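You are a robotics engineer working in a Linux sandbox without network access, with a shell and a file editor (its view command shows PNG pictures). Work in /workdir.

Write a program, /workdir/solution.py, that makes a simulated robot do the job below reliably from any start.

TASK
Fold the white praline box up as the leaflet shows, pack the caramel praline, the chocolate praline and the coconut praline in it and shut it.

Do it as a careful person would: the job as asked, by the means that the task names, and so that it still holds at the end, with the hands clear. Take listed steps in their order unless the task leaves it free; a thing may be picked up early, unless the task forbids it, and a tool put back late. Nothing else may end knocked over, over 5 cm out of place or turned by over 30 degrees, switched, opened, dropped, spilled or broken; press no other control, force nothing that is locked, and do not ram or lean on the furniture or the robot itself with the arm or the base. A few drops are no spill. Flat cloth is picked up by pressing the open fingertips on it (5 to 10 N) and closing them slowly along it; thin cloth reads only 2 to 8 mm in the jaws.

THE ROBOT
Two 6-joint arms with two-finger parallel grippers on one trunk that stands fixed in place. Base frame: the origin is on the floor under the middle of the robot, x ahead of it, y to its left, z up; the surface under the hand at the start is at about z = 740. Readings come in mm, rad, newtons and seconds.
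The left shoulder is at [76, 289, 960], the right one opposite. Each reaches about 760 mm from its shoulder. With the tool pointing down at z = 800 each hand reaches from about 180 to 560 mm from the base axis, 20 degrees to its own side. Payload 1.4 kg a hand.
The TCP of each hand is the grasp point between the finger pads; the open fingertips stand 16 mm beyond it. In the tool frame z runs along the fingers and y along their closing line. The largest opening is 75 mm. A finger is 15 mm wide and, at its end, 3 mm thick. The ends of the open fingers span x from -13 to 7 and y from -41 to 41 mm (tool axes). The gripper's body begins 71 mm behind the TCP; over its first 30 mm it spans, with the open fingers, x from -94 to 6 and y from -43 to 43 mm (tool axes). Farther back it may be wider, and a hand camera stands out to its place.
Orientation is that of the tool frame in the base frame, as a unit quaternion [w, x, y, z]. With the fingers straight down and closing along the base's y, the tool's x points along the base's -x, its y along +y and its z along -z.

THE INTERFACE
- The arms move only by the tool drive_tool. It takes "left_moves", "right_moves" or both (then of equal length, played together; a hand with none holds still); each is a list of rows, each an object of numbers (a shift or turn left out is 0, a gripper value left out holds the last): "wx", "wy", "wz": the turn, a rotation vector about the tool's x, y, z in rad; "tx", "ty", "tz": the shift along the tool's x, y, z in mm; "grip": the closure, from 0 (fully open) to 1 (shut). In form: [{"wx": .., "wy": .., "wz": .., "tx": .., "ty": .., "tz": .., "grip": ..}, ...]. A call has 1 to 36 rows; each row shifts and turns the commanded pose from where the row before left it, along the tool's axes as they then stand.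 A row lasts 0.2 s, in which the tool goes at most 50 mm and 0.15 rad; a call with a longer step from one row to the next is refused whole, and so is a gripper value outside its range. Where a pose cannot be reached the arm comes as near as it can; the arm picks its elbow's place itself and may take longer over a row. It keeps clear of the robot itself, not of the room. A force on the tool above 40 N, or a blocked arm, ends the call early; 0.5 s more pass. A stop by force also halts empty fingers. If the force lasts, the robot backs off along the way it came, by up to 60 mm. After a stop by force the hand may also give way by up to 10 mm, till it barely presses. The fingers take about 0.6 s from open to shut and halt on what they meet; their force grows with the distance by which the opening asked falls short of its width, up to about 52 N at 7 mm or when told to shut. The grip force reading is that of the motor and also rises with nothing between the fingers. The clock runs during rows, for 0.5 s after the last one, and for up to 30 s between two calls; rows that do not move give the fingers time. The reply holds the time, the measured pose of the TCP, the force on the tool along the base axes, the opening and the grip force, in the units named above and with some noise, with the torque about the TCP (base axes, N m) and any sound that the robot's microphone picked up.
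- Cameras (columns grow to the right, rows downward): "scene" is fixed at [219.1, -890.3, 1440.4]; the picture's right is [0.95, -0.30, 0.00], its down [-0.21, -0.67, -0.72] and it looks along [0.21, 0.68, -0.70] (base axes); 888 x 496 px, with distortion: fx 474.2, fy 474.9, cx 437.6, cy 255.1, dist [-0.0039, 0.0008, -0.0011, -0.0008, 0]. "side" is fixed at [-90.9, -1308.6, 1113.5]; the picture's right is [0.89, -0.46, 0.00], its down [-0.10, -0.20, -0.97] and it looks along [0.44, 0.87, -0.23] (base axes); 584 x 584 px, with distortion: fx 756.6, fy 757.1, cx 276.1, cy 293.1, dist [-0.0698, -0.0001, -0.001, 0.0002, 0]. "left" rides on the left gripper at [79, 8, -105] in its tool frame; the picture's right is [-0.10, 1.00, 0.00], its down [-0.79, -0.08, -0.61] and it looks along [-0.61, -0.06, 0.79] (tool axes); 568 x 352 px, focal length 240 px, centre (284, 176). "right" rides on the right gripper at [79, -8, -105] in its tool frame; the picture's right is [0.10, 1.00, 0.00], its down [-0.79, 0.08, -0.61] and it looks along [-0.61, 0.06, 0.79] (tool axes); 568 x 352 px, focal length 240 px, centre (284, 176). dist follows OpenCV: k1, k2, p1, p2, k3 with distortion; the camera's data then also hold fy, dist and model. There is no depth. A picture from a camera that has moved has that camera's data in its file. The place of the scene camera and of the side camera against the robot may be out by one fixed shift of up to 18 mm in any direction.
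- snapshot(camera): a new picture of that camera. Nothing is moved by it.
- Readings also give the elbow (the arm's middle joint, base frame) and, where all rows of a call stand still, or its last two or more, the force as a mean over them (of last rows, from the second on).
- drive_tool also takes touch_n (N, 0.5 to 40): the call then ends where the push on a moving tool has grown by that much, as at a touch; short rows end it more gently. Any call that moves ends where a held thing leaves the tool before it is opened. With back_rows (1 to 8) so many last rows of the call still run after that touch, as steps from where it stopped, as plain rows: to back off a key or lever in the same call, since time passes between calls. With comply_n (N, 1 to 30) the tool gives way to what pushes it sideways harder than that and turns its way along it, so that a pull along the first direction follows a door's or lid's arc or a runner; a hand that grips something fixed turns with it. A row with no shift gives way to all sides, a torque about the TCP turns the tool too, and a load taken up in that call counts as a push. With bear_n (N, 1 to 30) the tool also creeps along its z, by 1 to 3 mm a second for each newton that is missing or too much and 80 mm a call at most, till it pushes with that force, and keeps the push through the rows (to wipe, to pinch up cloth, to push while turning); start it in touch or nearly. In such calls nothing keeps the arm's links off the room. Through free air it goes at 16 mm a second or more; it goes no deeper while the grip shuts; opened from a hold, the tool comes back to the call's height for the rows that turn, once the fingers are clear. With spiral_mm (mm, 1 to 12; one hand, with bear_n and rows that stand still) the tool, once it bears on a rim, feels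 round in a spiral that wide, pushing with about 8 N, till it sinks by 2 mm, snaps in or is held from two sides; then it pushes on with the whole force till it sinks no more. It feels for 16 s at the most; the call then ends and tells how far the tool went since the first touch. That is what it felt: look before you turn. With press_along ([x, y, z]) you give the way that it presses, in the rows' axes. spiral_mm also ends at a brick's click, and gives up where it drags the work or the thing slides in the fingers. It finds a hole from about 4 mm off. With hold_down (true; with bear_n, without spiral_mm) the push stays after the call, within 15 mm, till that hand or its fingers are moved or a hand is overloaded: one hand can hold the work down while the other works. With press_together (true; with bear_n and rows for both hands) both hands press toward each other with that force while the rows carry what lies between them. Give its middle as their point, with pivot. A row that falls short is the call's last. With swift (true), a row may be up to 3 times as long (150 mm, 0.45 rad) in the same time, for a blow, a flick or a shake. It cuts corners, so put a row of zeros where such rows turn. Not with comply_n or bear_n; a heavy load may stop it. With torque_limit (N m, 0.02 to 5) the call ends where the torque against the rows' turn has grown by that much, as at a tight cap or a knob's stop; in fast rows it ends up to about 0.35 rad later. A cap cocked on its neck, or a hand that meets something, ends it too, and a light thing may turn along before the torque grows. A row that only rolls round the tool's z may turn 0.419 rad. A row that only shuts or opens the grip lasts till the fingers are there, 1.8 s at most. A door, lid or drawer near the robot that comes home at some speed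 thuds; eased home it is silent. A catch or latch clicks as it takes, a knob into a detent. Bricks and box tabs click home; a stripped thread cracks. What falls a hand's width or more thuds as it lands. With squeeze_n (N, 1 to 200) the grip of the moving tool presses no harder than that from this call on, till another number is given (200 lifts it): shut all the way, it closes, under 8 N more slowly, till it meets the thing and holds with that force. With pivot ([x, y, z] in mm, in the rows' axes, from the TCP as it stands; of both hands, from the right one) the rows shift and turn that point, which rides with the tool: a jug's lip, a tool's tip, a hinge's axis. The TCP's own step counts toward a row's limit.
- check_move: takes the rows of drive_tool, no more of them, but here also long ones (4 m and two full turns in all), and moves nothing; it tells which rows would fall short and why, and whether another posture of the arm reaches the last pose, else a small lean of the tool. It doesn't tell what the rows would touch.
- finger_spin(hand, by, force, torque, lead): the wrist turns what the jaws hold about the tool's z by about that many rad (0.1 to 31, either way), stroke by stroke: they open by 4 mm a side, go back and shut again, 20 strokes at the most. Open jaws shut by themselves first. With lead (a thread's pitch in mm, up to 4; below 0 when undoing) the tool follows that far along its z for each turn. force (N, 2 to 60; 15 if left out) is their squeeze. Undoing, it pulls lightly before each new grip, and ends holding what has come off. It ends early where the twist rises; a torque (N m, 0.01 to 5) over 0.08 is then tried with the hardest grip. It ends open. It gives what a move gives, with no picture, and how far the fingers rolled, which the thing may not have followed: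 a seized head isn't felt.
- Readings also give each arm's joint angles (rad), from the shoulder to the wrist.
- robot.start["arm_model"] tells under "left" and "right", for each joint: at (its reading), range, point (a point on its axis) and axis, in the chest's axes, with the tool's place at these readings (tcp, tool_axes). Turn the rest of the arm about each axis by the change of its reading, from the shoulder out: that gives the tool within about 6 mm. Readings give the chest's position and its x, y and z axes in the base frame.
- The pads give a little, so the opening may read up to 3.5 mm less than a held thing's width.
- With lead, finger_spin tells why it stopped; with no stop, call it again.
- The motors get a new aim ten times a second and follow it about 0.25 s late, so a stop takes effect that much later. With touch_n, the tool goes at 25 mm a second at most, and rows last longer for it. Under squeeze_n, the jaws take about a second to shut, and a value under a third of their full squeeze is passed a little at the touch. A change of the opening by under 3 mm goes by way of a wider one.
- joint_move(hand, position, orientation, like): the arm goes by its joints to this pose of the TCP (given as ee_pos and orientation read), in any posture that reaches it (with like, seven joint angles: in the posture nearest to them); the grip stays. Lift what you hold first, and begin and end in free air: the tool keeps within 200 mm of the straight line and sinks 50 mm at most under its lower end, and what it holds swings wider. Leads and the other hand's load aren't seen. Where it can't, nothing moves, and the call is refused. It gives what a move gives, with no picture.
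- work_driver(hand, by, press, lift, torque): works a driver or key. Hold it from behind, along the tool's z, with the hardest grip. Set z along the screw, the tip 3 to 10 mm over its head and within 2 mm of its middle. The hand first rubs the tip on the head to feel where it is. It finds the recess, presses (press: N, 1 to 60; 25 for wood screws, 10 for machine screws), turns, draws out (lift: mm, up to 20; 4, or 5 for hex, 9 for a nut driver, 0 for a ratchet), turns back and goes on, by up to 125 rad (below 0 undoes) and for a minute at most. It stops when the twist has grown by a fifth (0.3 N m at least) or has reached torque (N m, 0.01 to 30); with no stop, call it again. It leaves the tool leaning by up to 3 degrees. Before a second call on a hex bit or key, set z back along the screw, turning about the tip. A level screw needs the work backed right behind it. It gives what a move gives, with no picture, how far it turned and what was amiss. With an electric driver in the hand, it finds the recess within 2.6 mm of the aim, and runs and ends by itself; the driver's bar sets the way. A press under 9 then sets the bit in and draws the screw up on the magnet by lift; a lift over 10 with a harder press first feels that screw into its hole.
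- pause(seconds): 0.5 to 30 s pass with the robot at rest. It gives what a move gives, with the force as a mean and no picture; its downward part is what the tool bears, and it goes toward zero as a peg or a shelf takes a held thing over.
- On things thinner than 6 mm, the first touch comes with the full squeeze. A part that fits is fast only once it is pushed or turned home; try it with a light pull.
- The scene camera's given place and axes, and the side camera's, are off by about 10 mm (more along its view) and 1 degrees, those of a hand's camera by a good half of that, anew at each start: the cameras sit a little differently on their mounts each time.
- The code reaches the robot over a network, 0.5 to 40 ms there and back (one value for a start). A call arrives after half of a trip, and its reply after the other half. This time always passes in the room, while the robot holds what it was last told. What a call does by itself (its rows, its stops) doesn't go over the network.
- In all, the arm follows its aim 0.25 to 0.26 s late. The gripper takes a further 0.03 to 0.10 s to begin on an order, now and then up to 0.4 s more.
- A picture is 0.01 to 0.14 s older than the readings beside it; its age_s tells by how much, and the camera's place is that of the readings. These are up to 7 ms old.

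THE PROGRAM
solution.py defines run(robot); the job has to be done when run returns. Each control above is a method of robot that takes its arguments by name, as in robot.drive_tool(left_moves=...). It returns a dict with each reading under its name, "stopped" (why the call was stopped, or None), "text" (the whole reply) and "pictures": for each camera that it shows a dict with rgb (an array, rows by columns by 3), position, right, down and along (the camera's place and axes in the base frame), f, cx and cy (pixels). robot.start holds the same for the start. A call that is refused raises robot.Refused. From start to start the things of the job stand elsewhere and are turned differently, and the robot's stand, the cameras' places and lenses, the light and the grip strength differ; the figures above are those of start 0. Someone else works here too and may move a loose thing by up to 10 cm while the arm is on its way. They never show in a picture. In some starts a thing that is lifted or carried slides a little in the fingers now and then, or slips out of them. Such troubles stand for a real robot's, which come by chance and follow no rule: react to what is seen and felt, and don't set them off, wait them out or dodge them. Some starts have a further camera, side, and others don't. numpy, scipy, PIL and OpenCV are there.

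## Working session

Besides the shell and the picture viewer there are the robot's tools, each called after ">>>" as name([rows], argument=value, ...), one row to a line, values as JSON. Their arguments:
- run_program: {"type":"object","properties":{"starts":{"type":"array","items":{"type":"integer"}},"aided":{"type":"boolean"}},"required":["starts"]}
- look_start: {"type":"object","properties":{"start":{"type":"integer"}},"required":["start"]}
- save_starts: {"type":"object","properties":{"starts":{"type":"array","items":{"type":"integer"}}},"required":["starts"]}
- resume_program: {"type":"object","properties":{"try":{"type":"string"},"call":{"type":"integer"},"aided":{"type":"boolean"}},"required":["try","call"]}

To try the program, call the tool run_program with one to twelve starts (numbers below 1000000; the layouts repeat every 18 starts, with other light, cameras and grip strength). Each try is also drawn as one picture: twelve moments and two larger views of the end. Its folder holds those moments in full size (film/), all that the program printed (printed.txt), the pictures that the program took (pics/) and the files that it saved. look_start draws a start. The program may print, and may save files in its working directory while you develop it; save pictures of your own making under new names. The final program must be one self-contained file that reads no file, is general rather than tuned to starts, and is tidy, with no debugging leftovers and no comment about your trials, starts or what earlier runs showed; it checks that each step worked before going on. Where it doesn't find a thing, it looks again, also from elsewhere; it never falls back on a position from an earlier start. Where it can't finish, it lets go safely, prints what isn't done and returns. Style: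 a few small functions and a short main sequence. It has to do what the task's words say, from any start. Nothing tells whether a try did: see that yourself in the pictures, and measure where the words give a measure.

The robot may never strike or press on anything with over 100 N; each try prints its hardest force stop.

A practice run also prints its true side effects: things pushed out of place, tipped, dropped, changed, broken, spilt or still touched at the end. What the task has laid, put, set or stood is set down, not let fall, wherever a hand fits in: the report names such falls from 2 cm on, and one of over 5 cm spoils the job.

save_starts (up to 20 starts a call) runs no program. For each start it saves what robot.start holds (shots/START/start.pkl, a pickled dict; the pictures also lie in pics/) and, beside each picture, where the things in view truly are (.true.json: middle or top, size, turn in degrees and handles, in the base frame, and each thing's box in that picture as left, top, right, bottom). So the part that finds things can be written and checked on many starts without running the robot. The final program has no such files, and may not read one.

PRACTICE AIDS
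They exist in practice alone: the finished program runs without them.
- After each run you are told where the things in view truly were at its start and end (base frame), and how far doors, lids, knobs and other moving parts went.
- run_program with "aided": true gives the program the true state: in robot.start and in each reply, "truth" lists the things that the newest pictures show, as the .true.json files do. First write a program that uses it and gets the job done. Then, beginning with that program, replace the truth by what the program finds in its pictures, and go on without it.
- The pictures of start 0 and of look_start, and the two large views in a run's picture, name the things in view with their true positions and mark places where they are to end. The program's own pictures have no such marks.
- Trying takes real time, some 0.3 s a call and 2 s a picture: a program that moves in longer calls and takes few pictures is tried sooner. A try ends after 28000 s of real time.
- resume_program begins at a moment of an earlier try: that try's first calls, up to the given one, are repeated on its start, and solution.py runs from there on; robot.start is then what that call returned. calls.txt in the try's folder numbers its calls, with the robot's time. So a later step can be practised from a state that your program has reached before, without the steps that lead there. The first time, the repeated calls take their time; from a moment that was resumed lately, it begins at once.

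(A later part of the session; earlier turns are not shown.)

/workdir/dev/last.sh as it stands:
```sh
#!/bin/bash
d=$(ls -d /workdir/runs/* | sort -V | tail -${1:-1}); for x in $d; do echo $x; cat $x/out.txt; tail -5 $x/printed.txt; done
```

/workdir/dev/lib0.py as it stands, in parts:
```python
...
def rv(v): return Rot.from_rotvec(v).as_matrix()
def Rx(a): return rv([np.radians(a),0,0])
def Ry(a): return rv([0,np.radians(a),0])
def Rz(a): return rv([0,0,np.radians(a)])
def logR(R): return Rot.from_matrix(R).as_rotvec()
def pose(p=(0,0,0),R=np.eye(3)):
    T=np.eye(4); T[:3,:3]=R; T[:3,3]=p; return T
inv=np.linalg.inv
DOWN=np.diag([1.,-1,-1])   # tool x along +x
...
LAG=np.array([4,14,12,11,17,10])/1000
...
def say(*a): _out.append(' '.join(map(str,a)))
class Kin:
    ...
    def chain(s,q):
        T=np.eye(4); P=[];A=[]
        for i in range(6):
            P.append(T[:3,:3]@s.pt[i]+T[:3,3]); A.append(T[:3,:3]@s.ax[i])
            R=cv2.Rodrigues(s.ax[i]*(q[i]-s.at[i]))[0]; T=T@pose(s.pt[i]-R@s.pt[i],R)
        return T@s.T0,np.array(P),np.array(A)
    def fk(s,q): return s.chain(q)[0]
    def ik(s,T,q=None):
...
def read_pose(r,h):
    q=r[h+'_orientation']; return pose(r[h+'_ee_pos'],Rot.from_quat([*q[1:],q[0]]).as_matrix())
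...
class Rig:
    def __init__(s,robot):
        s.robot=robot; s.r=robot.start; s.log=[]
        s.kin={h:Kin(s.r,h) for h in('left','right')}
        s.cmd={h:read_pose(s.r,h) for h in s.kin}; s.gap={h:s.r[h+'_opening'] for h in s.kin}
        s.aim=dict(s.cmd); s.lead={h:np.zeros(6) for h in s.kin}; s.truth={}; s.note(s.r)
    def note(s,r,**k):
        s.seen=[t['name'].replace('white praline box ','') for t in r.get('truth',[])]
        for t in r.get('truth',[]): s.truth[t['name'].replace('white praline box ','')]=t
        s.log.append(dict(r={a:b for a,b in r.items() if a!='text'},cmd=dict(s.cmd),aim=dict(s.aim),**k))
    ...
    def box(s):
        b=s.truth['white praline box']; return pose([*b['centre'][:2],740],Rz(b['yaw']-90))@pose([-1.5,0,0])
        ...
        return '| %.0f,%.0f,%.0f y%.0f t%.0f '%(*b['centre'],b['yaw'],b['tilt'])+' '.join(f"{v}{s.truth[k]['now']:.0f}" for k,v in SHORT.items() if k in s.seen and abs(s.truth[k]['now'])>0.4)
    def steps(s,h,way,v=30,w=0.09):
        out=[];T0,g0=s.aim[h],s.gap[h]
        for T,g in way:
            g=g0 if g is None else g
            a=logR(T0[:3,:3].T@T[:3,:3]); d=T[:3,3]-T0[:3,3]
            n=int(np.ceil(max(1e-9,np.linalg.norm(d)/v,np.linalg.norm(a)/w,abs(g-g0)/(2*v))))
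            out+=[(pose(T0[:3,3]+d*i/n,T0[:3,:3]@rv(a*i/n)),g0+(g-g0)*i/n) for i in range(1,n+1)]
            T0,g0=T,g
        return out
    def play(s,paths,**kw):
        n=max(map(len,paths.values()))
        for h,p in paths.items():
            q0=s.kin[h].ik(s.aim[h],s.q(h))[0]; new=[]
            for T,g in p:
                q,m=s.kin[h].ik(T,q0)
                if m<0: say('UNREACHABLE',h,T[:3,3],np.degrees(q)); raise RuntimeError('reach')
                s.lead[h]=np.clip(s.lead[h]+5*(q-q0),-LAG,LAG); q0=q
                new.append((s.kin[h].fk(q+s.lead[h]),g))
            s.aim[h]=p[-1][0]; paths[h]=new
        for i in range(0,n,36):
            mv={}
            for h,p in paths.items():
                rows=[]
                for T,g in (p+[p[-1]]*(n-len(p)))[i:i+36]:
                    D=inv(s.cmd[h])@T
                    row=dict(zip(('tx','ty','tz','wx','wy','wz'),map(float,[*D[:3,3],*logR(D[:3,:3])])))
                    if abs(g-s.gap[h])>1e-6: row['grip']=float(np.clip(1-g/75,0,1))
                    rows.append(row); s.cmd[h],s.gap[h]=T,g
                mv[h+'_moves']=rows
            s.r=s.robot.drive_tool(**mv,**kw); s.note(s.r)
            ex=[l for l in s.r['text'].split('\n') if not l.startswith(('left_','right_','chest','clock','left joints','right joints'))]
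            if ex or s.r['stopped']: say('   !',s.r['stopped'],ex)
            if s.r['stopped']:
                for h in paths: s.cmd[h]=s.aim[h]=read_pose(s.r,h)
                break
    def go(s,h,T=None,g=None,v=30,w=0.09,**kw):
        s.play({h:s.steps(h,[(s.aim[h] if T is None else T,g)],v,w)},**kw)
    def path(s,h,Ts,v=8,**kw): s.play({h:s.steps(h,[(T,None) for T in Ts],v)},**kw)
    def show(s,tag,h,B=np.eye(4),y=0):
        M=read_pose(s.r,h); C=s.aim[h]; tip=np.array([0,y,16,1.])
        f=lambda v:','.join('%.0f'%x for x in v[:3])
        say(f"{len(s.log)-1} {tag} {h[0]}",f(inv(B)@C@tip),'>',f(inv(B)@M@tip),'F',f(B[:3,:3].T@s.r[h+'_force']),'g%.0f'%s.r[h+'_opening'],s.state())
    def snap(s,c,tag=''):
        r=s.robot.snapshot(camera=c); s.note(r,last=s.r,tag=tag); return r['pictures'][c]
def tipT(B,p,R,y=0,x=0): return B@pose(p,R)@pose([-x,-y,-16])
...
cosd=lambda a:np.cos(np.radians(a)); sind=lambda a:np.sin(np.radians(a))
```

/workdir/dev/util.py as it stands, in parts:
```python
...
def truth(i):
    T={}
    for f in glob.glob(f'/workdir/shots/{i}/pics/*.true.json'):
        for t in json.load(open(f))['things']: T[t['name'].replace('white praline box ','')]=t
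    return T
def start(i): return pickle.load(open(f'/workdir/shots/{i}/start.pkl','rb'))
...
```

```bash
cd /workdir/dev; python3 - <<'E'
s=open('lib0.py').read()
a=s.index("    def steps(s"); b=s.index("        for i in range(0,n,36):")
s=s[:a]+'''    def steps(s,h,way,v=30,w=0.09):
        out=[];T0,g0,F0=s.aim[h],s.gap[h],s.F[h]
        for T,g,F in way:
            g=g0 if g is None else g; F=np.array(F,float)
            a=logR(T0[:3,:3].T@T[:3,:3]); d=T[:3,3]-T0[:3,3]
            n=int(np.ceil(max(1e-9,np.linalg.norm(d)/v,np.linalg.norm(a)/w,abs(g-g0)/(2*v),np.linalg.norm(F-F0)/4)))
            out+=[(pose(T0[:3,3]+d*i/n,T0[:3,:3]@rv(a*i/n)),g0+(g-g0)*i/n,F0+(F-F0)*i/n) for i in range(1,n+1)]
            T0,g0,F0=T,g,F
        return out
    def play(s,paths,**kw):
        n=max(map(len,paths.values()))
        for h,p in paths.items():
            q0=s.kin[h].ik(s.aim[h],s.q(h))[0]; new=[]
            for T,g,F in p:
                q,m=s.kin[h].ik(T,q0)
                if m<0: say('UNREACHABLE',h,T[:3,3],np.degrees(q)); raise RuntimeError('reach')
                s.lead[h]=np.clip(s.lead[h]+5*(q-q0),-LAG,LAG); q0=q
                _,P,A=s.kin[h].chain(q); tip=T[:3,3]+16*T[:3,2]
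                new.append((s.kin[h].fk(q+s.lead[h]+np.cross(A,tip-P)@F/1000/KP),g))
            s.aim[h],s.F[h]=p[-1][0],p[-1][2]; paths[h]=new
'''+s[b:]
a=s.index("    def go(s"); b=s.index("    def show(s")
s=s[:a]+'''    def go(s,h,T=None,g=None,F=(0,0,0),v=30,w=0.09,**kw):
        s.play({h:s.steps(h,[(s.aim[h] if T is None else T,g,s.B[:3,:3]@F)],v,w)},**kw)
    def path(s,h,Ts,v=8,F=(0,0,0),**kw): s.play({h:s.steps(h,[(T,None,s.B[:3,:3]@F) for T in Ts],v)},**kw)
    def tip(s,h,y=0): return (inv(s.B)@read_pose(s.r,h)@[0,y,16,1])[:3]
'''+s[b:]
s=s.replace("s.truth={}; s.note(s.r)","s.F={h:np.zeros(3) for h in s.kin}; s.truth={}; s.note(s.r); s.B=s.box()")
s=s.replace("_out=[]","KP=np.array([78,78,78,13,13,13.])\n_out=[]",1)
open('lib0.py','w').write(s)
E
cat > e.py <<'E'
def main(g):
    B=g.box(); h='right'
    R=Rx(-30)@Rz(180)@DOWN; y=37.5; f=-50
    g.go(h,tipT(B,[f,160,30],R,y),75)
    RL=Rz(0)@Ry(35)@DOWN
    g.go('left',tipT(B,[85,-20,30],RL),70)
    g.go('left',tipT(B,[85,-20,2],RL),v=8)
    g.go('left',F=[0,0,-20]); g.show('down','left',B)
    g.go(h,tipT(B,[f,158,0],R,y),F=[0,0,-2],v=8); g.show('down',h,B,y)
    z=g.tip(h,y)[2]
    g.go(h,tipT(B,[f,145,z],R,y),F=[0,-7,-2],v=4); g.show('in',h,B,y)
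    g.snap('right')
    l=g.tip(h,y)[1]
    g.go(h,tipT(B,[f,l-2,15],R,y),F=[0,-6,2],v=4); g.show('up',h,B,y)
    g.go(h,tipT(B,[f,l-12,28],R,y),F=[0,-5,2],v=4); g.show('up',h,B,y)
    g.snap('right')
    if g.truth['right side']['now']<10: return
    for l,z in((115,28),(95,28),(75,28),(55,28),(55,15),(55,5),(55,-10)):
        g.path(h,[tipT(B,[f,125,20],R,y),tipT(B,[f,l,28],R,y),tipT(B,[f,l,z],R,y)],v=12); g.show('fold',h,B,y)
        if z in(15,-10): g.snap(h)
        g.path(h,[tipT(B,[f,l,35],R,y),tipT(B,[f,125,28],R,y),tipT(B,[f,150,8],R,y)],v=15); g.show('rel',h,B,y)
    g.snap(h)
    for i in range(2):
        g.r=g.robot.pause(seconds=10); g.note(g.r); g.show('wait',h,B,y)
E
cat lib0.py e.py > ../solution.py
```

```text
(no output)
```

>>> run_program(starts=[13], aided=true)

```text
start 13: the program ran to its end; ended at 18 s after 10 calls; force stops 0; side effects: treat box is still touched; picture: runs/007_start13/film.png
truly, at the start (base frame, mm): white praline box middle [404.0, -51.0, 741.0], turned 179.0 degrees; caramel praline middle [478.0, 294.0, 758.0], turned -86.0 degrees; white praline box inside top [404.0, -53.0, 743.0], turned 179.0 degrees; chocolate praline middle [398.0, 289.0, 758.0], turned -46.0 degrees; coconut praline middle [318.0, 283.0, 758.0], turned -6.0 degrees; white praline box right side middle [283.0, -50.0, 741.0], turned to 0.0 degrees (shut 90.0, open 0.0); praline board middle [398.0, 289.0, 745.0], turned 94.0 degrees; white praline box right front ear middle [284.0, 78.0, 741.0], turned to -0.0 degrees (shut 90.0, open 0.0); white praline box right back ear middle [281.0, -176.0, 741.0], turned to 0.0 degrees (shut 90.0, open 0.0); white praline box inner wall middle [406.0, 132.0, 741.0], turned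 to 0.0 degrees (shut 90.0, open 0.0); white praline box front wall middle [405.0, 76.0, 741.0], turned to -0.0 degrees (shut 90.0, open 0.0); white praline box wall top middle [406.0, 104.0, 741.0], turned to -0.0 degrees (shut 90.0, open 0.0); white praline box back wall middle [403.0, -178.0, 741.0], turned to -0.0 degrees (shut 90.0, open 0.0); white praline box left side middle [526.0, -52.0, 741.0], turned to 0.0 degrees (shut 90.0, open 0.0); white praline box right lid wing middle [290.0, -301.0, 741.0], turned to 0.0 degrees (shut 90.0, open 0.0); white praline box left front ear middle [527.0, 75.0, 741.0], turned to -0.0 degrees (shut 90.0, open 0.0)
truly, at the end (base frame, mm): white praline box middle [406.0, -52.0, 741.0], turned 179.0 degrees; caramel praline middle [478.0, 294.0, 758.0], turned -86.0 degrees; white praline box inside top [406.0, -54.0, 743.0], turned 179.0 degrees; chocolate praline middle [398.0, 289.0, 758.0], turned -46.0 degrees; coconut praline middle [318.0, 283.0, 758.0], turned -6.0 degrees; white praline box front wall middle [408.0, 74.0, 741.0], turned to 0.0 degrees (shut 90.0, open 0.0); white praline box wall top middle [408.0, 103.0, 742.0], turned to -0.0 degrees (shut 90.0, open 0.0); white praline box right side middle [284.0, -51.0, 742.0], turned to -0.0 degrees (shut 90.0, open 0.0); white praline box inner wall middle [408.0, 131.0, 742.0], turned to -0.0 degrees (shut 90.0, open 0.0); white praline box left front ear middle [529.0, 73.0, 741.0], turned to 0.0 degrees (shut 90.0, open 0.0); white praline box right back ear middle [283.0, -177.0, 742.0], turned to 0.0 degrees (shut 90.0, open 0.0); white praline box right front ear middle [286.0, 77.0, 742.0], turned to 0.1 degrees (shut 90.0, open 0.0); white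 praline box left side middle [528.0, -54.0, 741.0], turned to 0.0 degrees (shut 90.0, open 0.0); white praline box back wall middle [404.0, -179.0, 742.0], turned to -0.0 degrees (shut 90.0, open 0.0); white praline box right lid wing middle [291.0, -303.0, 742.0], turned to -0.0 degrees (shut 90.0, open 0.0); white praline box lid middle [403.0, -301.0, 742.0], turned to -0.0 degrees (shut 90.0, open 0.0)
truly, parts that move: white praline box right side turns from 90 (shut) to 0 (open) degrees: 0 at the start, 0 to 0 on the way, -0 at the end; white praline box right front ear turns from 90 (shut) to 0 (open) degrees: -0 at the start, -0 to 0.1 on the way, 0.1 at the end; white praline box right back ear turns from 90 (shut) to 0 (open) degrees: 0 at the start, 0 to 0 on the way, 0 at the end; white praline box inner wall turns from 90 (shut) to 0 (open) degrees: 0 at the start, 0 to 0 on the way, -0 at the end; white praline box front wall turns from 90 (shut) to 0 (open) degrees: -0 at the start, -0 to -0 on the way, 0 at the end; white praline box wall top turns from 90 (shut) to 0 (open) degrees: -0 at the start, -0 to -0 on the way, -0 at the end; white praline box back wall turns from 90 (shut) to 0 (open) degrees: -0 at the start, -0 to -0 on the way, -0 at the end; white praline box left side turns from 90 (shut) to 0 (open) degrees: 0 at the start, 0 to 0 on the way, 0 at the end
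```

```bash
cd /workdir; dev/last.sh; dev/pics.py -1 3 440
```

```text
/workdir/runs/007_start13
4 down l 85,-20,2 > 87,-17,3 F 3,2,25 g70 | 406,-52,741 y179 t0 
5 down r -50,158,0 > -57,161,2 F -2,4,11 g75 | 406,-52,741 y179 t0 
6 in r -50,145,2 > -47,142,4 F -3,9,5 g75 | 406,-52,741 y179 t0 
8 up r -50,140,15 > -38,118,27 F 0,0,-4 g75 | 406,-52,741 y179 t0 
9 up r -50,130,28 > -39,109,40 F 1,0,-4 g75 | 406,-52,741 y179 t0 
```

```bash
cd /workdir/dev; cat > e.py <<'E'
def main(g):
    B=g.box(); h='right'
    y=37.5; f=-50
    g.go(h,tipT(B,[f,160,30],Rx(-12)@Rz(180)@DOWN,y),75)
    RL=Rz(0)@Ry(35)@DOWN
    g.go('left',tipT(B,[85,-20,30],RL),70)
    g.go('left',tipT(B,[85,-20,2],RL),v=8)
    g.go('left',F=[0,0,-20])
    for tilt,pitch,fz in ((12,0,-2),(20,0,-2),(20,0,-5),(20,10,-2),(20,-10,-2),(30,0,-5),(30,10,-2),(30,-10,-2),(40,0,-5)):
        g.B=B=g.box(); say('==',tilt,pitch,fz)
        R=Rz(-pitch)@Rx(-tilt)@Ry(pitch)@Rz(180)@DOWN
        g.go(h,tipT(B,[f,155,12],R,y))
        g.go(h,tipT(B,[f,155,-2],R,y),v=4); g.show('down',h,B,y)
        z=g.tip(h,y)[2]
        g.go(h,tipT(B,[f,144,z],R,y),F=[0,-3,fz],v=2); g.show('in',h,B,y)
        g.go(h,tipT(B,[f,143,z],R,y),F=[0,-6,fz],v=.3); g.show('in',h,B,y)
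        g.snap('right')
        _,l,z=g.tip(h,y)
        g.go(h,tipT(B,[f,l,z+6],R,y),F=[0,-6,0],v=2); g.show('up',h,B,y)
        g.go(h,tipT(B,[f,160,z+8],R,y))
        if g.truth['right side']['now']>.3:
            g.show('rel',h,B,y)
            g.path(h,[tipT(B,[f,160,25],R,y),tipT(B,[f,135,25],R,y),tipT(B,[f,135,-8],R,y),tipT(B,[f,135,15],R,y)],v=12)
E
cat lib0.py e.py > ../solution.py
```

```text
(no output)
```

>>> run_program(starts=[13], aided=true)

```text
start 13: the program ran to its end; ended at 96 s after 70 calls; force stops 0; side effects: treat box is still touched; picture: runs/008_start13/film.png
truly, at the start (base frame, mm): white praline box middle [404.0, -51.0, 741.0], turned 179.0 degrees; caramel praline middle [478.0, 294.0, 758.0], turned -86.0 degrees; white praline box inside top [404.0, -53.0, 743.0], turned 179.0 degrees; chocolate praline middle [398.0, 289.0, 758.0], turned -46.0 degrees; coconut praline middle [318.0, 283.0, 758.0], turned -6.0 degrees; white praline box right side middle [283.0, -50.0, 741.0], turned to 0.0 degrees (shut 90.0, open 0.0); praline board middle [398.0, 289.0, 745.0], turned 94.0 degrees; white praline box right front ear middle [284.0, 78.0, 741.0], turned to -0.0 degrees (shut 90.0, open 0.0); white praline box right back ear middle [281.0, -176.0, 741.0], turned to 0.0 degrees (shut 90.0, open 0.0); white praline box inner wall middle [406.0, 132.0, 741.0], turned to 0.0 degrees (shut 90.0, open 0.0); white praline box front wall middle [405.0, 76.0, 741.0], turned to -0.0 degrees (shut 90.0, open 0.0); white praline box wall top middle [406.0, 104.0, 741.0], turned to -0.0 degrees (shut 90.0, open 0.0); white praline box back wall middle [403.0, -178.0, 741.0], turned to -0.0 degrees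 (shut 90.0, open 0.0); white praline box left side middle [526.0, -52.0, 741.0], turned to 0.0 degrees (shut 90.0, open 0.0); white praline box right lid wing middle [290.0, -301.0, 741.0], turned to 0.0 degrees (shut 90.0, open 0.0); white praline box left front ear middle [527.0, 75.0, 741.0], turned to -0.0 degrees (shut 90.0, open 0.0)
truly, at the end (base frame, mm): white praline box middle [408.0, -53.0, 741.0], turned 179.0 degrees; caramel praline middle [478.0, 294.0, 758.0], turned -86.0 degrees; white praline box inside top [408.0, -55.0, 743.0], turned 179.0 degrees; chocolate praline middle [398.0, 289.0, 758.0], turned -46.0 degrees; coconut praline middle [318.0, 283.0, 758.0], turned -6.0 degrees; white praline box front wall middle [409.0, 74.0, 742.0], turned to 0.1 degrees (shut 90.0, open 0.0); white praline box wall top middle [409.0, 102.0, 742.0], turned to -0.0 degrees (shut 90.0, open 0.0); white praline box right side middle [286.0, -52.0, 742.0], turned to 0.0 degrees (shut 90.0, open 0.0); white praline box inner wall middle [410.0, 130.0, 742.0], turned to -0.0 degrees (shut 90.0, open 0.0); white praline box right back ear middle [285.0, -178.0, 742.0], turned to 0.1 degrees (shut 90.0, open 0.0); white praline box left front ear middle [531.0, 73.0, 742.0], turned to 0.1 degrees (shut 90.0, open 0.0); white praline box right front ear middle [288.0, 76.0, 742.0], turned to 0.1 degrees (shut 90.0, open 0.0); white praline box left side middle [529.0, -55.0, 742.0], turned to 0.0 degrees (shut 90.0, open 0.0); white praline box back wall middle [406.0, -180.0, 742.0], turned to -0.0 degrees (shut 90.0, open 0.0); white praline box right lid wing middle [293.0, -304.0, 742.0], turned to -0.0 degrees (shut 90.0, open 0.0); praline board middle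 [398.0, 289.0, 745.0], turned 94.0 degrees
truly, parts that move: white praline box right side turns from 90 (shut) to 0 (open) degrees: 0 at the start, 0 to 1.1 on the way, 0 at the end; white praline box right front ear turns from 90 (shut) to 0 (open) degrees: -0 at the start, -0 to 0.1 on the way, 0.1 at the end; white praline box right back ear turns from 90 (shut) to 0 (open) degrees: 0 at the start, 0 to 0.1 on the way, 0.1 at the end; white praline box inner wall turns from 90 (shut) to 0 (open) degrees: 0 at the start, 0 to 0 on the way, -0 at the end; white praline box front wall turns from 90 (shut) to 0 (open) degrees: -0 at the start, -0 to 0.1 on the way, 0.1 at the end; white praline box wall top turns from 90 (shut) to 0 (open) degrees: -0 at the start, -0 to -0 on the way, -0 at the end; white praline box back wall turns from 90 (shut) to 0 (open) degrees: -0 at the start, -0 to -0 on the way, -0 at the end; white praline box left side turns from 90 (shut) to 0 (open) degrees: 0 at the start, 0 to 0 on the way, 0 at the end
```

```bash
cd /workdir; dev/last.sh | sed 's/ g75//; s/ t0//'; G=0.6 dev/pics.py -1 5 300 0-999:300,115,375,190
```

```text
/workdir/runs/008_start13
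== 12 0 -2
6 down r -50,155,-2 > -54,155,1 F 1,1,9 | 405,-52,741 y179 
7 in r -50,144,1 > -51,146,1 F -2,5,3 | 405,-52,741 y179 
8 in r -50,143,1 > -50,144,1 F -0,5,4 | 406,-52,741 y179 
10 up r -50,144,7 > -38,125,12 F 3,-2,-4 | 406,-52,741 y179 RS1
11 rel r -50,160,9 > -54,158,8 F -1,-0,-2 | 406,-52,741 y179 RS1
== 20 0 -2
14 down r -50,155,-2 > -54,156,1 F -4,2,9 | 406,-52,741 y179 
15 in r -50,144,1 > -52,146,1 F -3,6,4 | 406,-52,741 y179 
16 in r -50,143,1 > -52,145,2 F -3,7,4 | 406,-52,741 y179 
18 up r -50,145,8 > -44,130,14 F -1,1,-3 | 406,-52,741 y179 RS0
19 rel r -50,160,10 > -56,159,10 F 1,-1,-2 | 406,-52,741 y179 RS0
== 20 0 -5
22 down r -50,155,-2 > -56,157,1 F -1,0,9 | 406,-52,741 y179 
23 in r -50,144,1 > -56,155,1 F -4,7,10 | 406,-52,741 y179 
24 in r -50,143,1 > -56,154,1 F -3,9,9 | 406,-52,741 y179 
26 up r -50,154,7 > -47,133,13 F 2,-2,-2 | 406,-52,741 y179 
== 20 10 -2
29 down r -50,155,-2 > -51,154,3 F 0,1,9 | 406,-52,741 y179 
30 in r -50,144,3 > -52,147,3 F -3,6,3 | 406,-52,741 y179 
31 in r -50,143,3 > -53,146,3 F -2,8,3 | 406,-52,741 y179 
33 up r -50,146,9 > -48,130,15 F -3,2,0 | 407,-52,741 y179 RS1
34 rel r -50,160,11 > -55,160,11 F 0,-1,-1 | 407,-52,741 y179 RS1
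== 20 -10 -2
37 down r -50,155,-2 > -51,157,2 F -1,3,12 | 407,-52,741 y179 
38 in r -50,144,2 > -51,155,2 F -2,6,8 | 407,-52,741 y179 
39 in r -50,143,2 > -50,146,3 F -2,6,5 | 407,-53,741 y179 
41 up r -50,146,9 > -42,128,17 F -1,1,-3 | 407,-53,741 y179 
== 30 0 -5
44 down r -50,155,-2 > -53,155,2 F -3,2,8 | 407,-53,741 y179 
45 in r -50,144,2 > -52,150,1 F -3,7,6 | 407,-53,741 y179 
46 in r -50,143,2 > -51,145,1 F -2,6,7 | 408,-53,741 y179 
48 up r -50,145,7 > -38,127,17 F 4,-3,-4 | 408,-53,741 y179 
== 30 10 -2
51 down r -50,155,-2 > -51,154,3 F 1,2,8 | 408,-53,741 y179 
52 in r -50,144,3 > -51,146,6 F -4,6,2 | 408,-53,741 y179 
53 in r -50,143,3 > -41,123,10 F 0,1,-1 | 408,-53,741 y179 
55 up r -50,123,16 > -42,99,24 F -3,3,-1 | 408,-53,741 y179 
== 30 -10 -2
58 down r -50,155,-2 > -52,158,2 F -3,4,15 | 408,-53,741 y179 
59 in r -50,144,2 > -46,140,8 F -2,2,2 | 408,-53,741 y179 
60 in r -50,143,2 > -42,127,14 F -4,2,3 | 408,-53,741 y179 
62 up r -50,127,20 > -40,101,36 F 1,1,-3 | 408,-53,741 y179 
== 40 0 -5
   ! None ["right hand out of reach, approached as far as the arm can: row 4 (row 4: the arm would meet the robot's body; short by 4.0 mm and 0.0 rad)"]
65 down r -50,155,-2 > -50,155,2 F 1,-0,4 | 408,-53,741 y179 
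66 in r -50,144,2 > -47,146,3 F -1,2,-2 | 408,-53,741 y179 
67 in r -50,143,2 > -47,145,3 F 0,4,-3 | 408,-53,741 y179 
69 up r -50,145,9 > -40,131,22 F -0,-1,-6 | 408,-53,741 y179 
```

View /workdir/view/a.png

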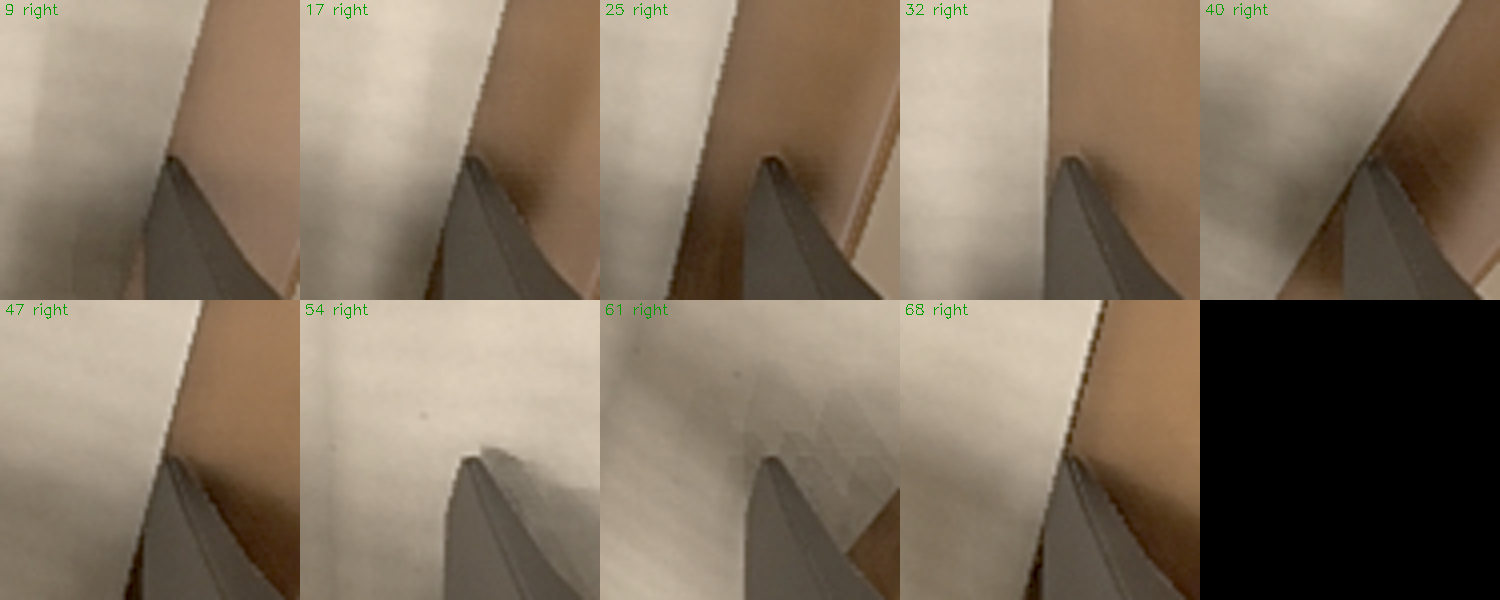

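```bash
cd /workdir/dev; python3 - <<'E'
s=open('lib0.py').read()
s=s.replace("np.linalg.norm(F-F0)/4","np.linalg.norm((F-F0)[:3])/4")
s=s.replace("tip=T[:3,3]+16*T[:3,2]\n","tip=T[:3,3]+16*T[:3,2]+F[3]*T[:3,1]\n").replace("@F/1000/KP","@F[:3]/1000/KP")
s=s.replace("s.B[:3,:3]@F)","s.force(F))").replace("h:np.zeros(3) for","h:np.zeros(4) for")
s=s.replace("    def tip(s","    def force(s,F): return np.r_[s.B[:3,:3]@F[:3],F[3] if len(F)>3 else 0]\n    def tip(s")
open('lib0.py','w').write(s)
E
cat > e.py <<'E'
def main(g):
    h='right'; f=-30
    R=lambda t:Rx(t)@Rz(180)@DOWN
    for sq,N,d in ((14,25,8),(22,30,8),(22,30,15)):
        g.B=B=g.box(); say('==',sq,N,d)
        gap=50+d+8
        g.go(h,tipT(B,[f,96.5-d,25],R(-4),-gap/2),gap,squeeze_n=200)
        g.go(h,tipT(B,[f,96.5-d,3],R(-4),-gap/2),v=6)
        g.go(h,F=[0,0,-N,-10]); g.show('down',h,B,-gap/2); g.snap(h)
        g.go(h,None,0,F=[0,0,-N,-10],v=100,squeeze_n=sq); gap=g.r[h+'_opening']; g.show('shut',h,B,-gap/2); g.snap(h)
        p=g.tip(h,-gap/2)
        for t in (2,8,16,28):
            g.go(h,tipT(B,p,R(t),-gap/2),F=[0,0,-N,-gap/2]); g.show('roll',h,B,g.r[h+'_opening']/2)
            if g.r[h+'_opening']<45: break
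        g.snap(h)
        gap=g.r[h+'_opening']; g.go(h,None,gap+5,v=100,F=[0,0,-N,-gap/2])
        g.go(h); g.go(h,tipT(B,[f,85,30],R(0),-37.5),75); g.show('rel',h,B)
        if g.truth['right side']['now']>5: break
E
cat lib0.py e.py > ../solution.py
```

```text
(no output)
```

>>> run_program(starts=[13], aided=true)

```text
start 13: the program ran to its end; ended at 53 s after 36 calls; force stops 0; side effects: none; picture: runs/009_start13/film.png
truly, at the start (base frame, mm): white praline box middle [404.0, -51.0, 741.0], turned 179.0 degrees; caramel praline middle [478.0, 294.0, 758.0], turned -86.0 degrees; white praline box inside top [404.0, -53.0, 743.0], turned 179.0 degrees; chocolate praline middle [398.0, 289.0, 758.0], turned -46.0 degrees; coconut praline middle [318.0, 283.0, 758.0], turned -6.0 degrees; white praline box right side middle [283.0, -50.0, 741.0], turned to 0.0 degrees (shut 90.0, open 0.0); praline board middle [398.0, 289.0, 745.0], turned 94.0 degrees; white praline box right front ear middle [284.0, 78.0, 741.0], turned to -0.0 degrees (shut 90.0, open 0.0); white praline box right back ear middle [281.0, -176.0, 741.0], turned to 0.0 degrees (shut 90.0, open 0.0); white praline box inner wall middle [406.0, 132.0, 741.0], turned to 0.0 degrees (shut 90.0, open 0.0); white praline box front wall middle [405.0, 76.0, 741.0], turned to -0.0 degrees (shut 90.0, open 0.0); white praline box wall top middle [406.0, 104.0, 741.0], turned to -0.0 degrees (shut 90.0, open 0.0); white praline box back wall middle [403.0, -178.0, 741.0], turned to -0.0 degrees (shut 90.0, open 0.0); white praline box left side middle [526.0, -52.0, 741.0], turned to 0.0 degrees (shut 90.0, open 0.0); white praline box right lid wing middle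 [290.0, -301.0, 741.0], turned to 0.0 degrees (shut 90.0, open 0.0); white praline box left front ear middle [527.0, 75.0, 741.0], turned to -0.0 degrees (shut 90.0, open 0.0)
truly, at the end (base frame, mm): white praline box middle [395.0, -52.0, 741.0], turned 180.0 degrees; caramel praline middle [478.0, 294.0, 758.0], turned -86.0 degrees; white praline box inside top [395.0, -54.0, 743.0], turned 180.0 degrees; chocolate praline middle [398.0, 289.0, 758.0], turned -46.0 degrees; coconut praline middle [318.0, 283.0, 758.0], turned -6.0 degrees; white praline box right side middle [274.0, -51.0, 745.0], turned to 8.2 degrees (shut 90.0, open 0.0); white praline box right back ear middle [273.0, -178.0, 745.0], turned to 0.6 degrees (shut 90.0, open 0.0); white praline box back wall middle [394.0, -179.0, 741.0], turned to 0.0 degrees (shut 90.0, open 0.0); white praline box right front ear middle [275.0, 76.0, 745.0], turned to 0.3 degrees (shut 90.0, open 0.0); white praline box front wall middle [396.0, 74.0, 742.0], turned to 0.1 degrees (shut 90.0, open 0.0); praline board middle [398.0, 289.0, 745.0], turned 94.0 degrees; white praline box right lid wing middle [282.0, -303.0, 742.0], turned to 0.0 degrees (shut 90.0, open 0.0); white praline box wall top middle [396.0, 103.0, 742.0], turned to -0.0 degrees (shut 90.0, open 0.0); white praline box left side middle [517.0, -53.0, 741.0], turned to -0.0 degrees (shut 90.0, open 0.0); white praline box lid middle [393.0, -301.0, 741.0], turned to -0.0 degrees (shut 90.0, open 0.0); white praline box inner wall middle [397.0, 131.0, 742.0], turned to -0.0 degrees (shut 90.0, open 0.0)
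truly, parts that move: white praline box right side turns from 90 (shut) to 0 (open) degrees: 0 at the start, 0 to 28.3 on the way, 8.2 at the end; white praline box right front ear turns from 90 (shut) to 0 (open) degrees: -0 at the start, -0 to 0.3 on the way, 0.3 at the end; white praline box right back ear turns from 90 (shut) to 0 (open) degrees: 0 at the start, 0 to 0.6 on the way, 0.6 at the end; white praline box inner wall turns from 90 (shut) to 0 (open) degrees: 0 at the start, 0 to 0 on the way, -0 at the end; white praline box front wall turns from 90 (shut) to 0 (open) degrees: -0 at the start, -0 to 0.2 on the way, 0.1 at the end; white praline box wall top turns from 90 (shut) to 0 (open) degrees: -0 at the start, -0 to -0 on the way, -0 at the end; white praline box back wall turns from 90 (shut) to 0 (open) degrees: -0 at the start, -0 to 0.2 on the way, 0 at the end; white praline box left side turns from 90 (shut) to 0 (open) degrees: 0 at the start, 0 to 0 on the way, -0 at the end
```

```bash
cd /workdir; dev/last.sh; G=0.7 dev/pics.py -1 3 450 0-999:180,100,380,200
```

```text
/workdir/runs/009_start13
== 14 25 8
3 down r -30,89,3 > -35,93,2 F 1,-2,29 g66 | 404,-51,741 y179 t0 
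5 shut r -30,99,2 > -35,111,-0 F -0,2,30 g44 | 399,-50,741 y180 t0 
7 roll r -35,155,1 > -34,153,2 F 1,3,26 g44 | 399,-50,741 y180 t0 RS3
11 rel r -30,122,30 > -31,122,30 F 0,-0,-3 g74 | 399,-50,741 y180 t0 
== 22 30 8
14 down r -30,88,3 > -37,95,-0 F 0,-3,32 g65 | 399,-50,741 y180 t0 
16 shut r -30,100,2 > -38,116,-3 F 0,2,33 g42 | 393,-50,741 y180 t0 
18 roll r -38,158,-2 > -38,158,-2 F -1,5,31 g42 | 393,-50,741 y180 t0 RS2
22 rel r -30,122,30 > -30,121,32 F 4,-2,-3 g75 | 397,-51,741 y180 t0 RB1
== 22 30 15
25 down r -30,81,3 > -36,88,-0 F 0,-4,33 g74 | 397,-51,741 y180 t0 RB1
27 shut r -30,95,2 > -37,111,-3 F 1,3,34 g47 | 391,-51,741 y180 t0 RB1
29 roll r -37,158,-2 > -37,159,-2 F -0,5,32 g46 | 391,-51,741 y180 t0 RS2 RB1
30 roll r -37,158,3 > -36,158,3 F 1,4,32 g46 | 391,-51,741 y180 t0 RS8 RB1
31 roll r -37,156,10 > -34,155,12 F 4,2,30 g46 | 391,-51,741 y180 t0 RS16 RB1
32 roll r -37,153,19 > -32,149,23 F 2,-0,31 g46 | 391,-51,741 y180 t0 RS28 RB1
36 rel r -30,122,30 > -33,124,28 F 5,-5,-3 g75 | 395,-52,741 y180 t0 RS8 RB1
```

View /workdir/view/a.png

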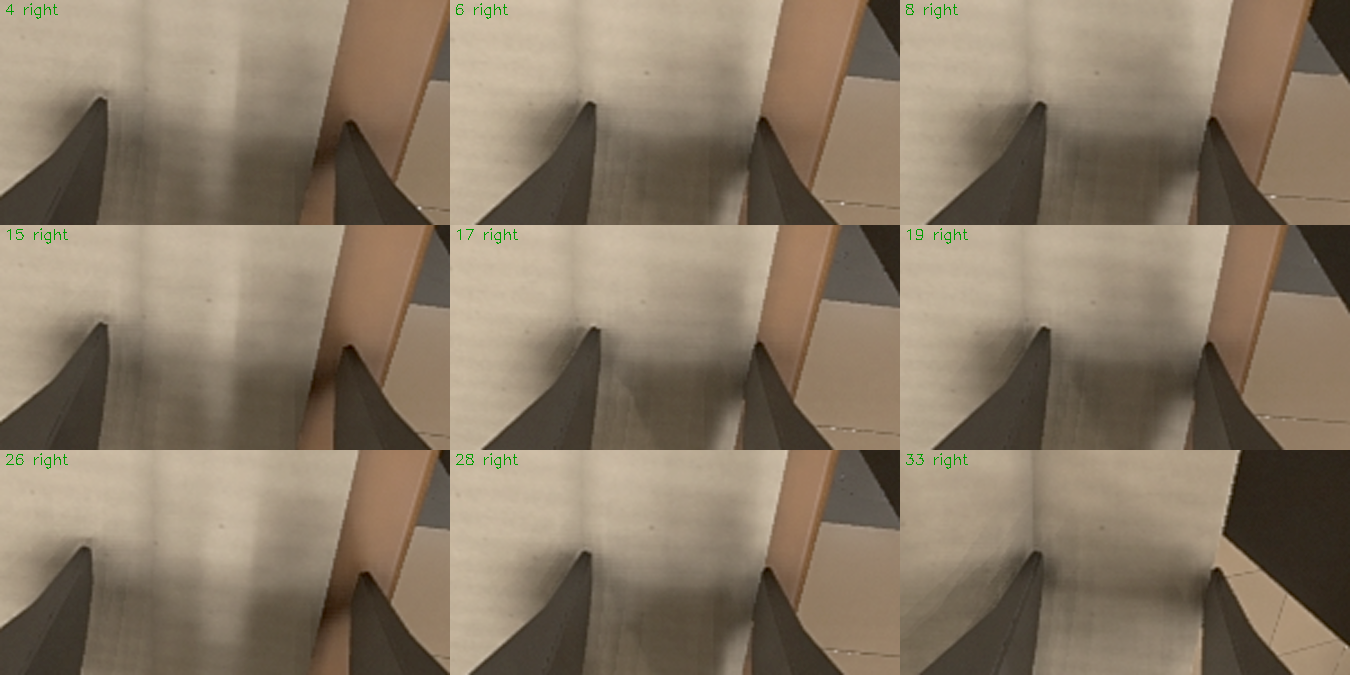

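```bash
cd /workdir/dev; cat > reach.py <<'E'
from lib0 import *; from util import start
K=Kin(start(0),'right')
def ok(T):
    a=np.arctan2(T[1,3]+300,T[0,3]-60)
    return K.ik(T,[a,.8,1.4,.9,1.57,0])[1]>0.1
for yaw in (15,0,-15):
  for x in (290,340,390,440):
    B=pose([x,-230,740],Rz(90+yaw)); s=f'{yaw} {x}: '
    for n,p,a in (('near',[0,96],90),('far',[0,-96],-90),('nw',[-245,92],90),('fw',[-245,-92],-90),('tuck',[-343,0],180),('iw',[155,0],0)):
        H=B@pose([*p,0],Rz(a)); s+=n
        for c in (90,-90):
            m=[t for t in range(-5,61,5) if ok(tipT(H,[-20,0,2],Ry(-t)@Rz(c)@DOWN,-35*np.sign(c)))]
            s+=f' {m[0]}..{m[-1]}' if m else ' -'
        s+=' | '
    print(s)
E
python3 reach.py
```

```text
15 290: near 0..60 0..60 | far -5..55 -5..55 | nw 55..55 -5..50 | fw -5..60 - | tuck - -5..60 | iw -5..60 - | 
15 340: near -5..55 -5..55 | far -5..60 -5..55 | nw - -5..40 | fw -5..60 - | tuck - -5..60 | iw -5..60 - | 
15 390: near -5..45 -5..45 | far -5..60 -5..60 | nw - -5..35 | fw 5..60 60..60 | tuck - 5..60 | iw -5..60 - | 
15 440: near -5..40 -5..40 | far -5..60 -5..60 | nw - -5..25 | fw 15..60 55..60 | tuck - 20..60 | iw -5..60 - | 
0 290: near -5..60 5..60 | far -5..50 -5..55 | nw 40..60 -5..55 | fw -5..60 -5..60 | tuck - -5..60 | iw -5..60 - | 
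0 340: near -5..50 -5..55 | far -5..55 -5..60 | nw 35..50 -5..45 | fw -5..60 -5..60 | tuck - -5..60 | iw -5..60 - | 
0 390: near -5..45 -5..45 | far -5..60 -5..60 | nw 25..45 -5..40 | fw -5..60 -5..60 | tuck - -5..60 | iw -5..60 - | 
0 440: near -5..40 -5..40 | far -5..60 -5..60 | nw 15..35 -5..35 | fw 0..60 -5..60 | tuck - -5..60 | iw -5..60 - | 
-15 290: near -5..60 30..60 | far -5..50 -5..60 | nw 25..60 -5..60 | fw -5..60 -5..45 | tuck - -5..60 | iw -5..60 - | 
-15 340: near -5..55 25..60 | far -5..55 -5..60 | nw 5..60 -5..55 | fw -5..60 -5..55 | tuck - -5..60 | iw -5..60 - | 
-15 390: near -5..45 20..50 | far -5..60 -5..60 | nw -5..50 -5..50 | fw -5..60 -5..60 | tuck - -5..60 | iw -5..60 - | 
-15 440: near -5..40 20..40 | far -5..60 -5..60 | nw -5..45 -5..40 | fw -5..60 -5..60 | tuck - -5..60 | iw -5..60 - | 
```

```bash
cd /workdir/dev; cat > e0.py <<'E'
def drag(g,goal):
    h='right'; R=Rz(90)@DOWN; B=g.B=g.box(); p=[-60,0,3]
    g.go(h,tipT(B,[-60,0,25],R),70); g.go(h,tipT(B,p,R),v=8); g.go(h,F=[0,0,-8])
    g.go(h,tipT(goal,p,R),F=[0,0,-8],v=12,w=.05); g.show('drag',h,goal)
    g.go(h); g.go(h,tipT(goal,[-60,0,30],R)); g.B=g.box()
def hand(H,c,D,phi,gap,z=3): return tipT(H,[-D,0,z],Ry(-phi)@Rz(c)@DOWN,-gap/2*np.sign(c))
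def link(W,D,th,c):
    x,z=W*cosd(th)+D,W*sind(th); d=np.hypot(x,z)
    return np.degrees(np.arctan2(z,x)-np.arcsin(c/d)),np.sqrt(d*d-c*c)
def roll(g,H,c,D,pg,N,v=6):
    g.play({'right':g.steps('right',[(hand(H,c,D,p,q),q,[0,0,-N,-q/2*np.sign(c)]) for p,q in pg],v,0.12)})
    g.show('roll %.0f %.0f'%pg[-1],'right',H,-g.r['right_opening']/2*np.sign(c))
def land(g,H,c,D,phi,N,y,z=40,gap=75):
    h='right'
    g.go(h,hand(H,c,D,phi,gap,z),gap); g.go(h,hand(H,c,D,phi,gap,2),v=10); g.go(h,F=[0,0,-N,y*np.sign(c)]); g.show('down',h,H,-gap/2*np.sign(c))
def leave(g,H,c,D,phi,z=50):
    roll(g,H,c,D,[(phi,75)],6,20); g.go('right',hand(H,c,D,phi,75,z))
E
cat > e.py <<'E'
def main(g):
    h='right'; drag(g,pose([390,-230,740],Rz(90)))
    name='left side'; W=50; c=-90
    HH=lambda:g.box()@pose([0,-96.5,0],Rz(-90))
    H=HH(); land(g,H,c,17,-3,25,-15); g.snap(h)
    g.go(h,hand(H,c,15,-3,62.5,2),62.5,F=[0,0,-25,-15*np.sign(c)],v=2); g.show('shut',h,H,-31*np.sign(c)); g.snap(h)
    roll(g,H,c,14,[(p-1,q-2.5) for p,q in (link(W,14,t,0) for t in range(10,60,8))],25); g.snap(h)
    leave(g,H,c,14,10)
    for stage in range(3):
        t0=g.truth[name]['now']; D=min(52,69-W*cosd(t0)); c0=W*sind(t0)
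        if t0<5: return
        H=HH(); land(g,H,c,D,0,18,-37,z=c0+10); g.snap(h)
        pg=[]
        for t in np.arange(t0,181,10):
            cc=min(c0,np.interp(t,[t0,max(t0+20,90)],[c0,26])); p,q=link(W,D,t,cc) if t<130 else (0,0)
            if t-p>88: p,q=link(24,D,t,0)
            if p>48: break
            pg.append((p,min(q,75)))
        say(t,pg[-1])
        for i in range(0,len(pg),3): roll(g,H,c,D,pg[i:i+3],18)
        g.snap(h); leave(g,H,c,D,10,60)
    for i in range(2):
        g.r=g.robot.pause(seconds=10); g.note(g.r); g.show('wait',h,H)
E
cat lib0.py e0.py e.py > ../solution.py
```

```text
(no output)
```

>>> run_program(starts=[13], aided=true)

```text
start 13: the program ran to its end; ended at 24 s after 16 calls; force stops 0; side effects: none; picture: runs/010_start13/film.png
truly, at the start (base frame, mm): white praline box middle [404.0, -51.0, 741.0], turned 179.0 degrees; caramel praline middle [478.0, 294.0, 758.0], turned -86.0 degrees; white praline box inside top [404.0, -53.0, 743.0], turned 179.0 degrees; chocolate praline middle [398.0, 289.0, 758.0], turned -46.0 degrees; coconut praline middle [318.0, 283.0, 758.0], turned -6.0 degrees; white praline box right side middle [283.0, -50.0, 741.0], turned to 0.0 degrees (shut 90.0, open 0.0); praline board middle [398.0, 289.0, 745.0], turned 94.0 degrees; white praline box right front ear middle [284.0, 78.0, 741.0], turned to -0.0 degrees (shut 90.0, open 0.0); white praline box right back ear middle [281.0, -176.0, 741.0], turned to 0.0 degrees (shut 90.0, open 0.0); white praline box inner wall middle [406.0, 132.0, 741.0], turned to 0.0 degrees (shut 90.0, open 0.0); white praline box front wall middle [405.0, 76.0, 741.0], turned to -0.0 degrees (shut 90.0, open 0.0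); white praline box wall top middle [406.0, 104.0, 741.0], turned to -0.0 degrees (shut 90.0, open 0.0); white praline box back wall middle [403.0, -178.0, 741.0], turned to -0.0 degrees (shut 90.0, open 0.0); white praline box left side middle [526.0, -52.0, 741.0], turned to 0.0 degrees (shut 90.0, open 0.0); white praline box right lid wing middle [290.0, -301.0, 741.0], turned to 0.0 degrees (shut 90.0, open 0.0); white praline box left front ear middle [527.0, 75.0, 741.0], turned to -0.0 degrees (shut 90.0, open 0.0)
truly, at the end (base frame, mm): white praline box middle [398.0, -175.0, 741.0], turned 179.0 degrees; caramel praline middle [478.0, 294.0, 758.0], turned -86.0 degrees; white praline box inside top [398.0, -177.0, 743.0], turned 179.0 degrees; chocolate praline middle [398.0, 289.0, 758.0], turned -46.0 degrees; coconut praline middle [318.0, 283.0, 758.0], turned -6.0 degrees; white praline box left side middle [519.0, -178.0, 743.0], turned to 2.6 degrees (shut 90.0, open 0.0); white praline box left back ear middle [516.0, -304.0, 743.0], turned to 0.1 degrees (shut 90.0, open 0.0); white praline box left front ear middle [522.0, -50.0, 743.0], turned to 0.0 degrees (shut 90.0, open 0.0); white praline box back wall middle [395.0, -302.0, 742.0], turned to 0.1 degrees (shut 90.0, open 0.0); white praline box front wall middle [400.0, -49.0, 742.0], turned to 0.1 degrees (shut 90.0, open 0.0); white praline box wall top middle [401.0, -20.0, 742.0], turned to 0.0 degrees (shut 90.0, open 0.0); praline board middle [398.0, 289.0, 745.0], turned 94.0 degrees; white praline box inner wall middle [401.0, 8.0, 742.0], turned to 0.0 degrees (shut 90.0, open 0.0); praline box leaflet middle [732.0, -55.0, 873.0], turned -75.0 degrees; white praline box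 right side middle [276.0, -173.0, 742.0], turned to 0.2 degrees (shut 90.0, open 0.0); white praline box left lid wing middle [504.0, -429.0, 742.0], turned to 0.2 degrees (shut 90.0, open 0.0)
truly, parts that move: white praline box right side turns from 90 (shut) to 0 (open) degrees: 0 at the start, 0 to 0.2 on the way, 0.2 at the end; white praline box right front ear turns from 90 (shut) to 0 (open) degrees: -0 at the start, -0 to -0 on the way, -0 at the end; white praline box right back ear turns from 90 (shut) to 0 (open) degrees: 0 at the start, 0 to 0.2 on the way, 0.2 at the end; white praline box inner wall turns from 90 (shut) to 0 (open) degrees: 0 at the start, 0 to 0 on the way, 0 at the end; white praline box front wall turns from 90 (shut) to 0 (open) degrees: -0 at the start, -0 to 0.1 on the way, 0.1 at the end; white praline box wall top turns from 90 (shut) to 0 (open) degrees: -0 at the start, -0 to -0 on the way, 0 at the end; white praline box back wall turns from 90 (shut) to 0 (open) degrees: -0 at the start, -0 to 0.1 on the way, 0.1 at the end; white praline box left side turns from 90 (shut) to 0 (open) degrees: 0 at the start, 0 to 2.6 on the way, 2.6 at the end
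```

```bash
cd /workdir; dev/last.sh; G=0.8 dev/pics.py -1 3 450 0-999:100,50,460,260
```

```text
/workdir/runs/010_start13
4 drag r -60,0,3 > -48,-7,4 F 5,-5,5 g70 | 398,-173,742 y179 t0 
9 down r -17,-0,2 > -20,1,-1 F -8,-2,26 g74 | 398,-175,741 y179 t0 
11 shut r -15,0,2 > -18,1,-1 F 5,1,23 g66 | 398,-175,741 y179 t0 
13 roll 45 56 r -13,-0,4 > -23,-5,-7 F -1,1,24 g54 | 398,-175,741 y179 t0 LS3
15 roll 10 75 r -14,0,3 > -15,-0,2 F -5,-2,4 g75 | 398,-175,741 y179 t0 LS3
```

View /workdir/view/a.png

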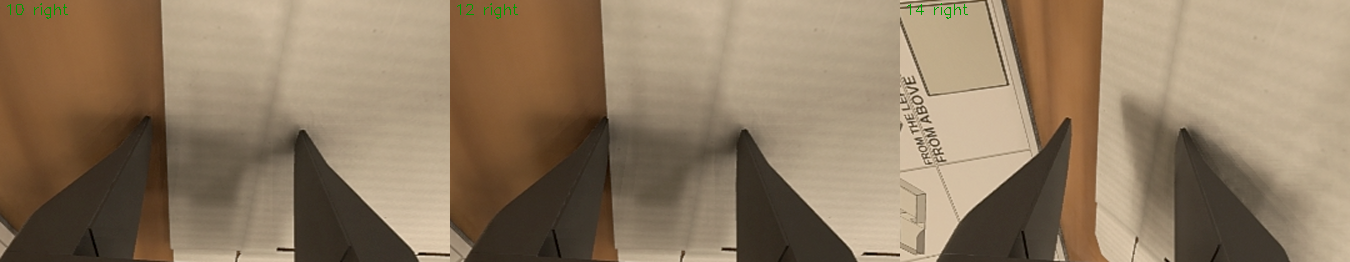

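```bash
cd /workdir/dev; python3 - <<'E'
s=open('e.py').read()
s=s.replace("""    roll(g,H,c,14,[(p-1,q-2.5) for p,q in (link(W,14,t,0) for t in range(10,60,8))],25); g.snap(h)
""","""    g.go(h,None,0,F=[0,0,-25,-15*np.sign(c)],v=100,squeeze_n=18); gap=g.r['right_opening']; g.show('sq',h,H,-gap/2*np.sign(c))
    for p in (5,15,30,42):
        g.go(h,hand(H,c,gap-49,p,gap),F=[0,0,-25,-gap/2*np.sign(c)]); g.show('roll',h,H,-gap/2*np.sign(c))
    g.snap(h); g.gap[h]=g.r['right_opening']+5; g.go(h,None,75,F=[0,0,-10,-gap/2*np.sign(c)],v=100,squeeze_n=200)
""").replace("[390,-230,740]","[390,-170,740]")
open('e.py','w').write(s)
E
cat lib0.py e0.py e.py > ../solution.py
```

```text
(no output)
```

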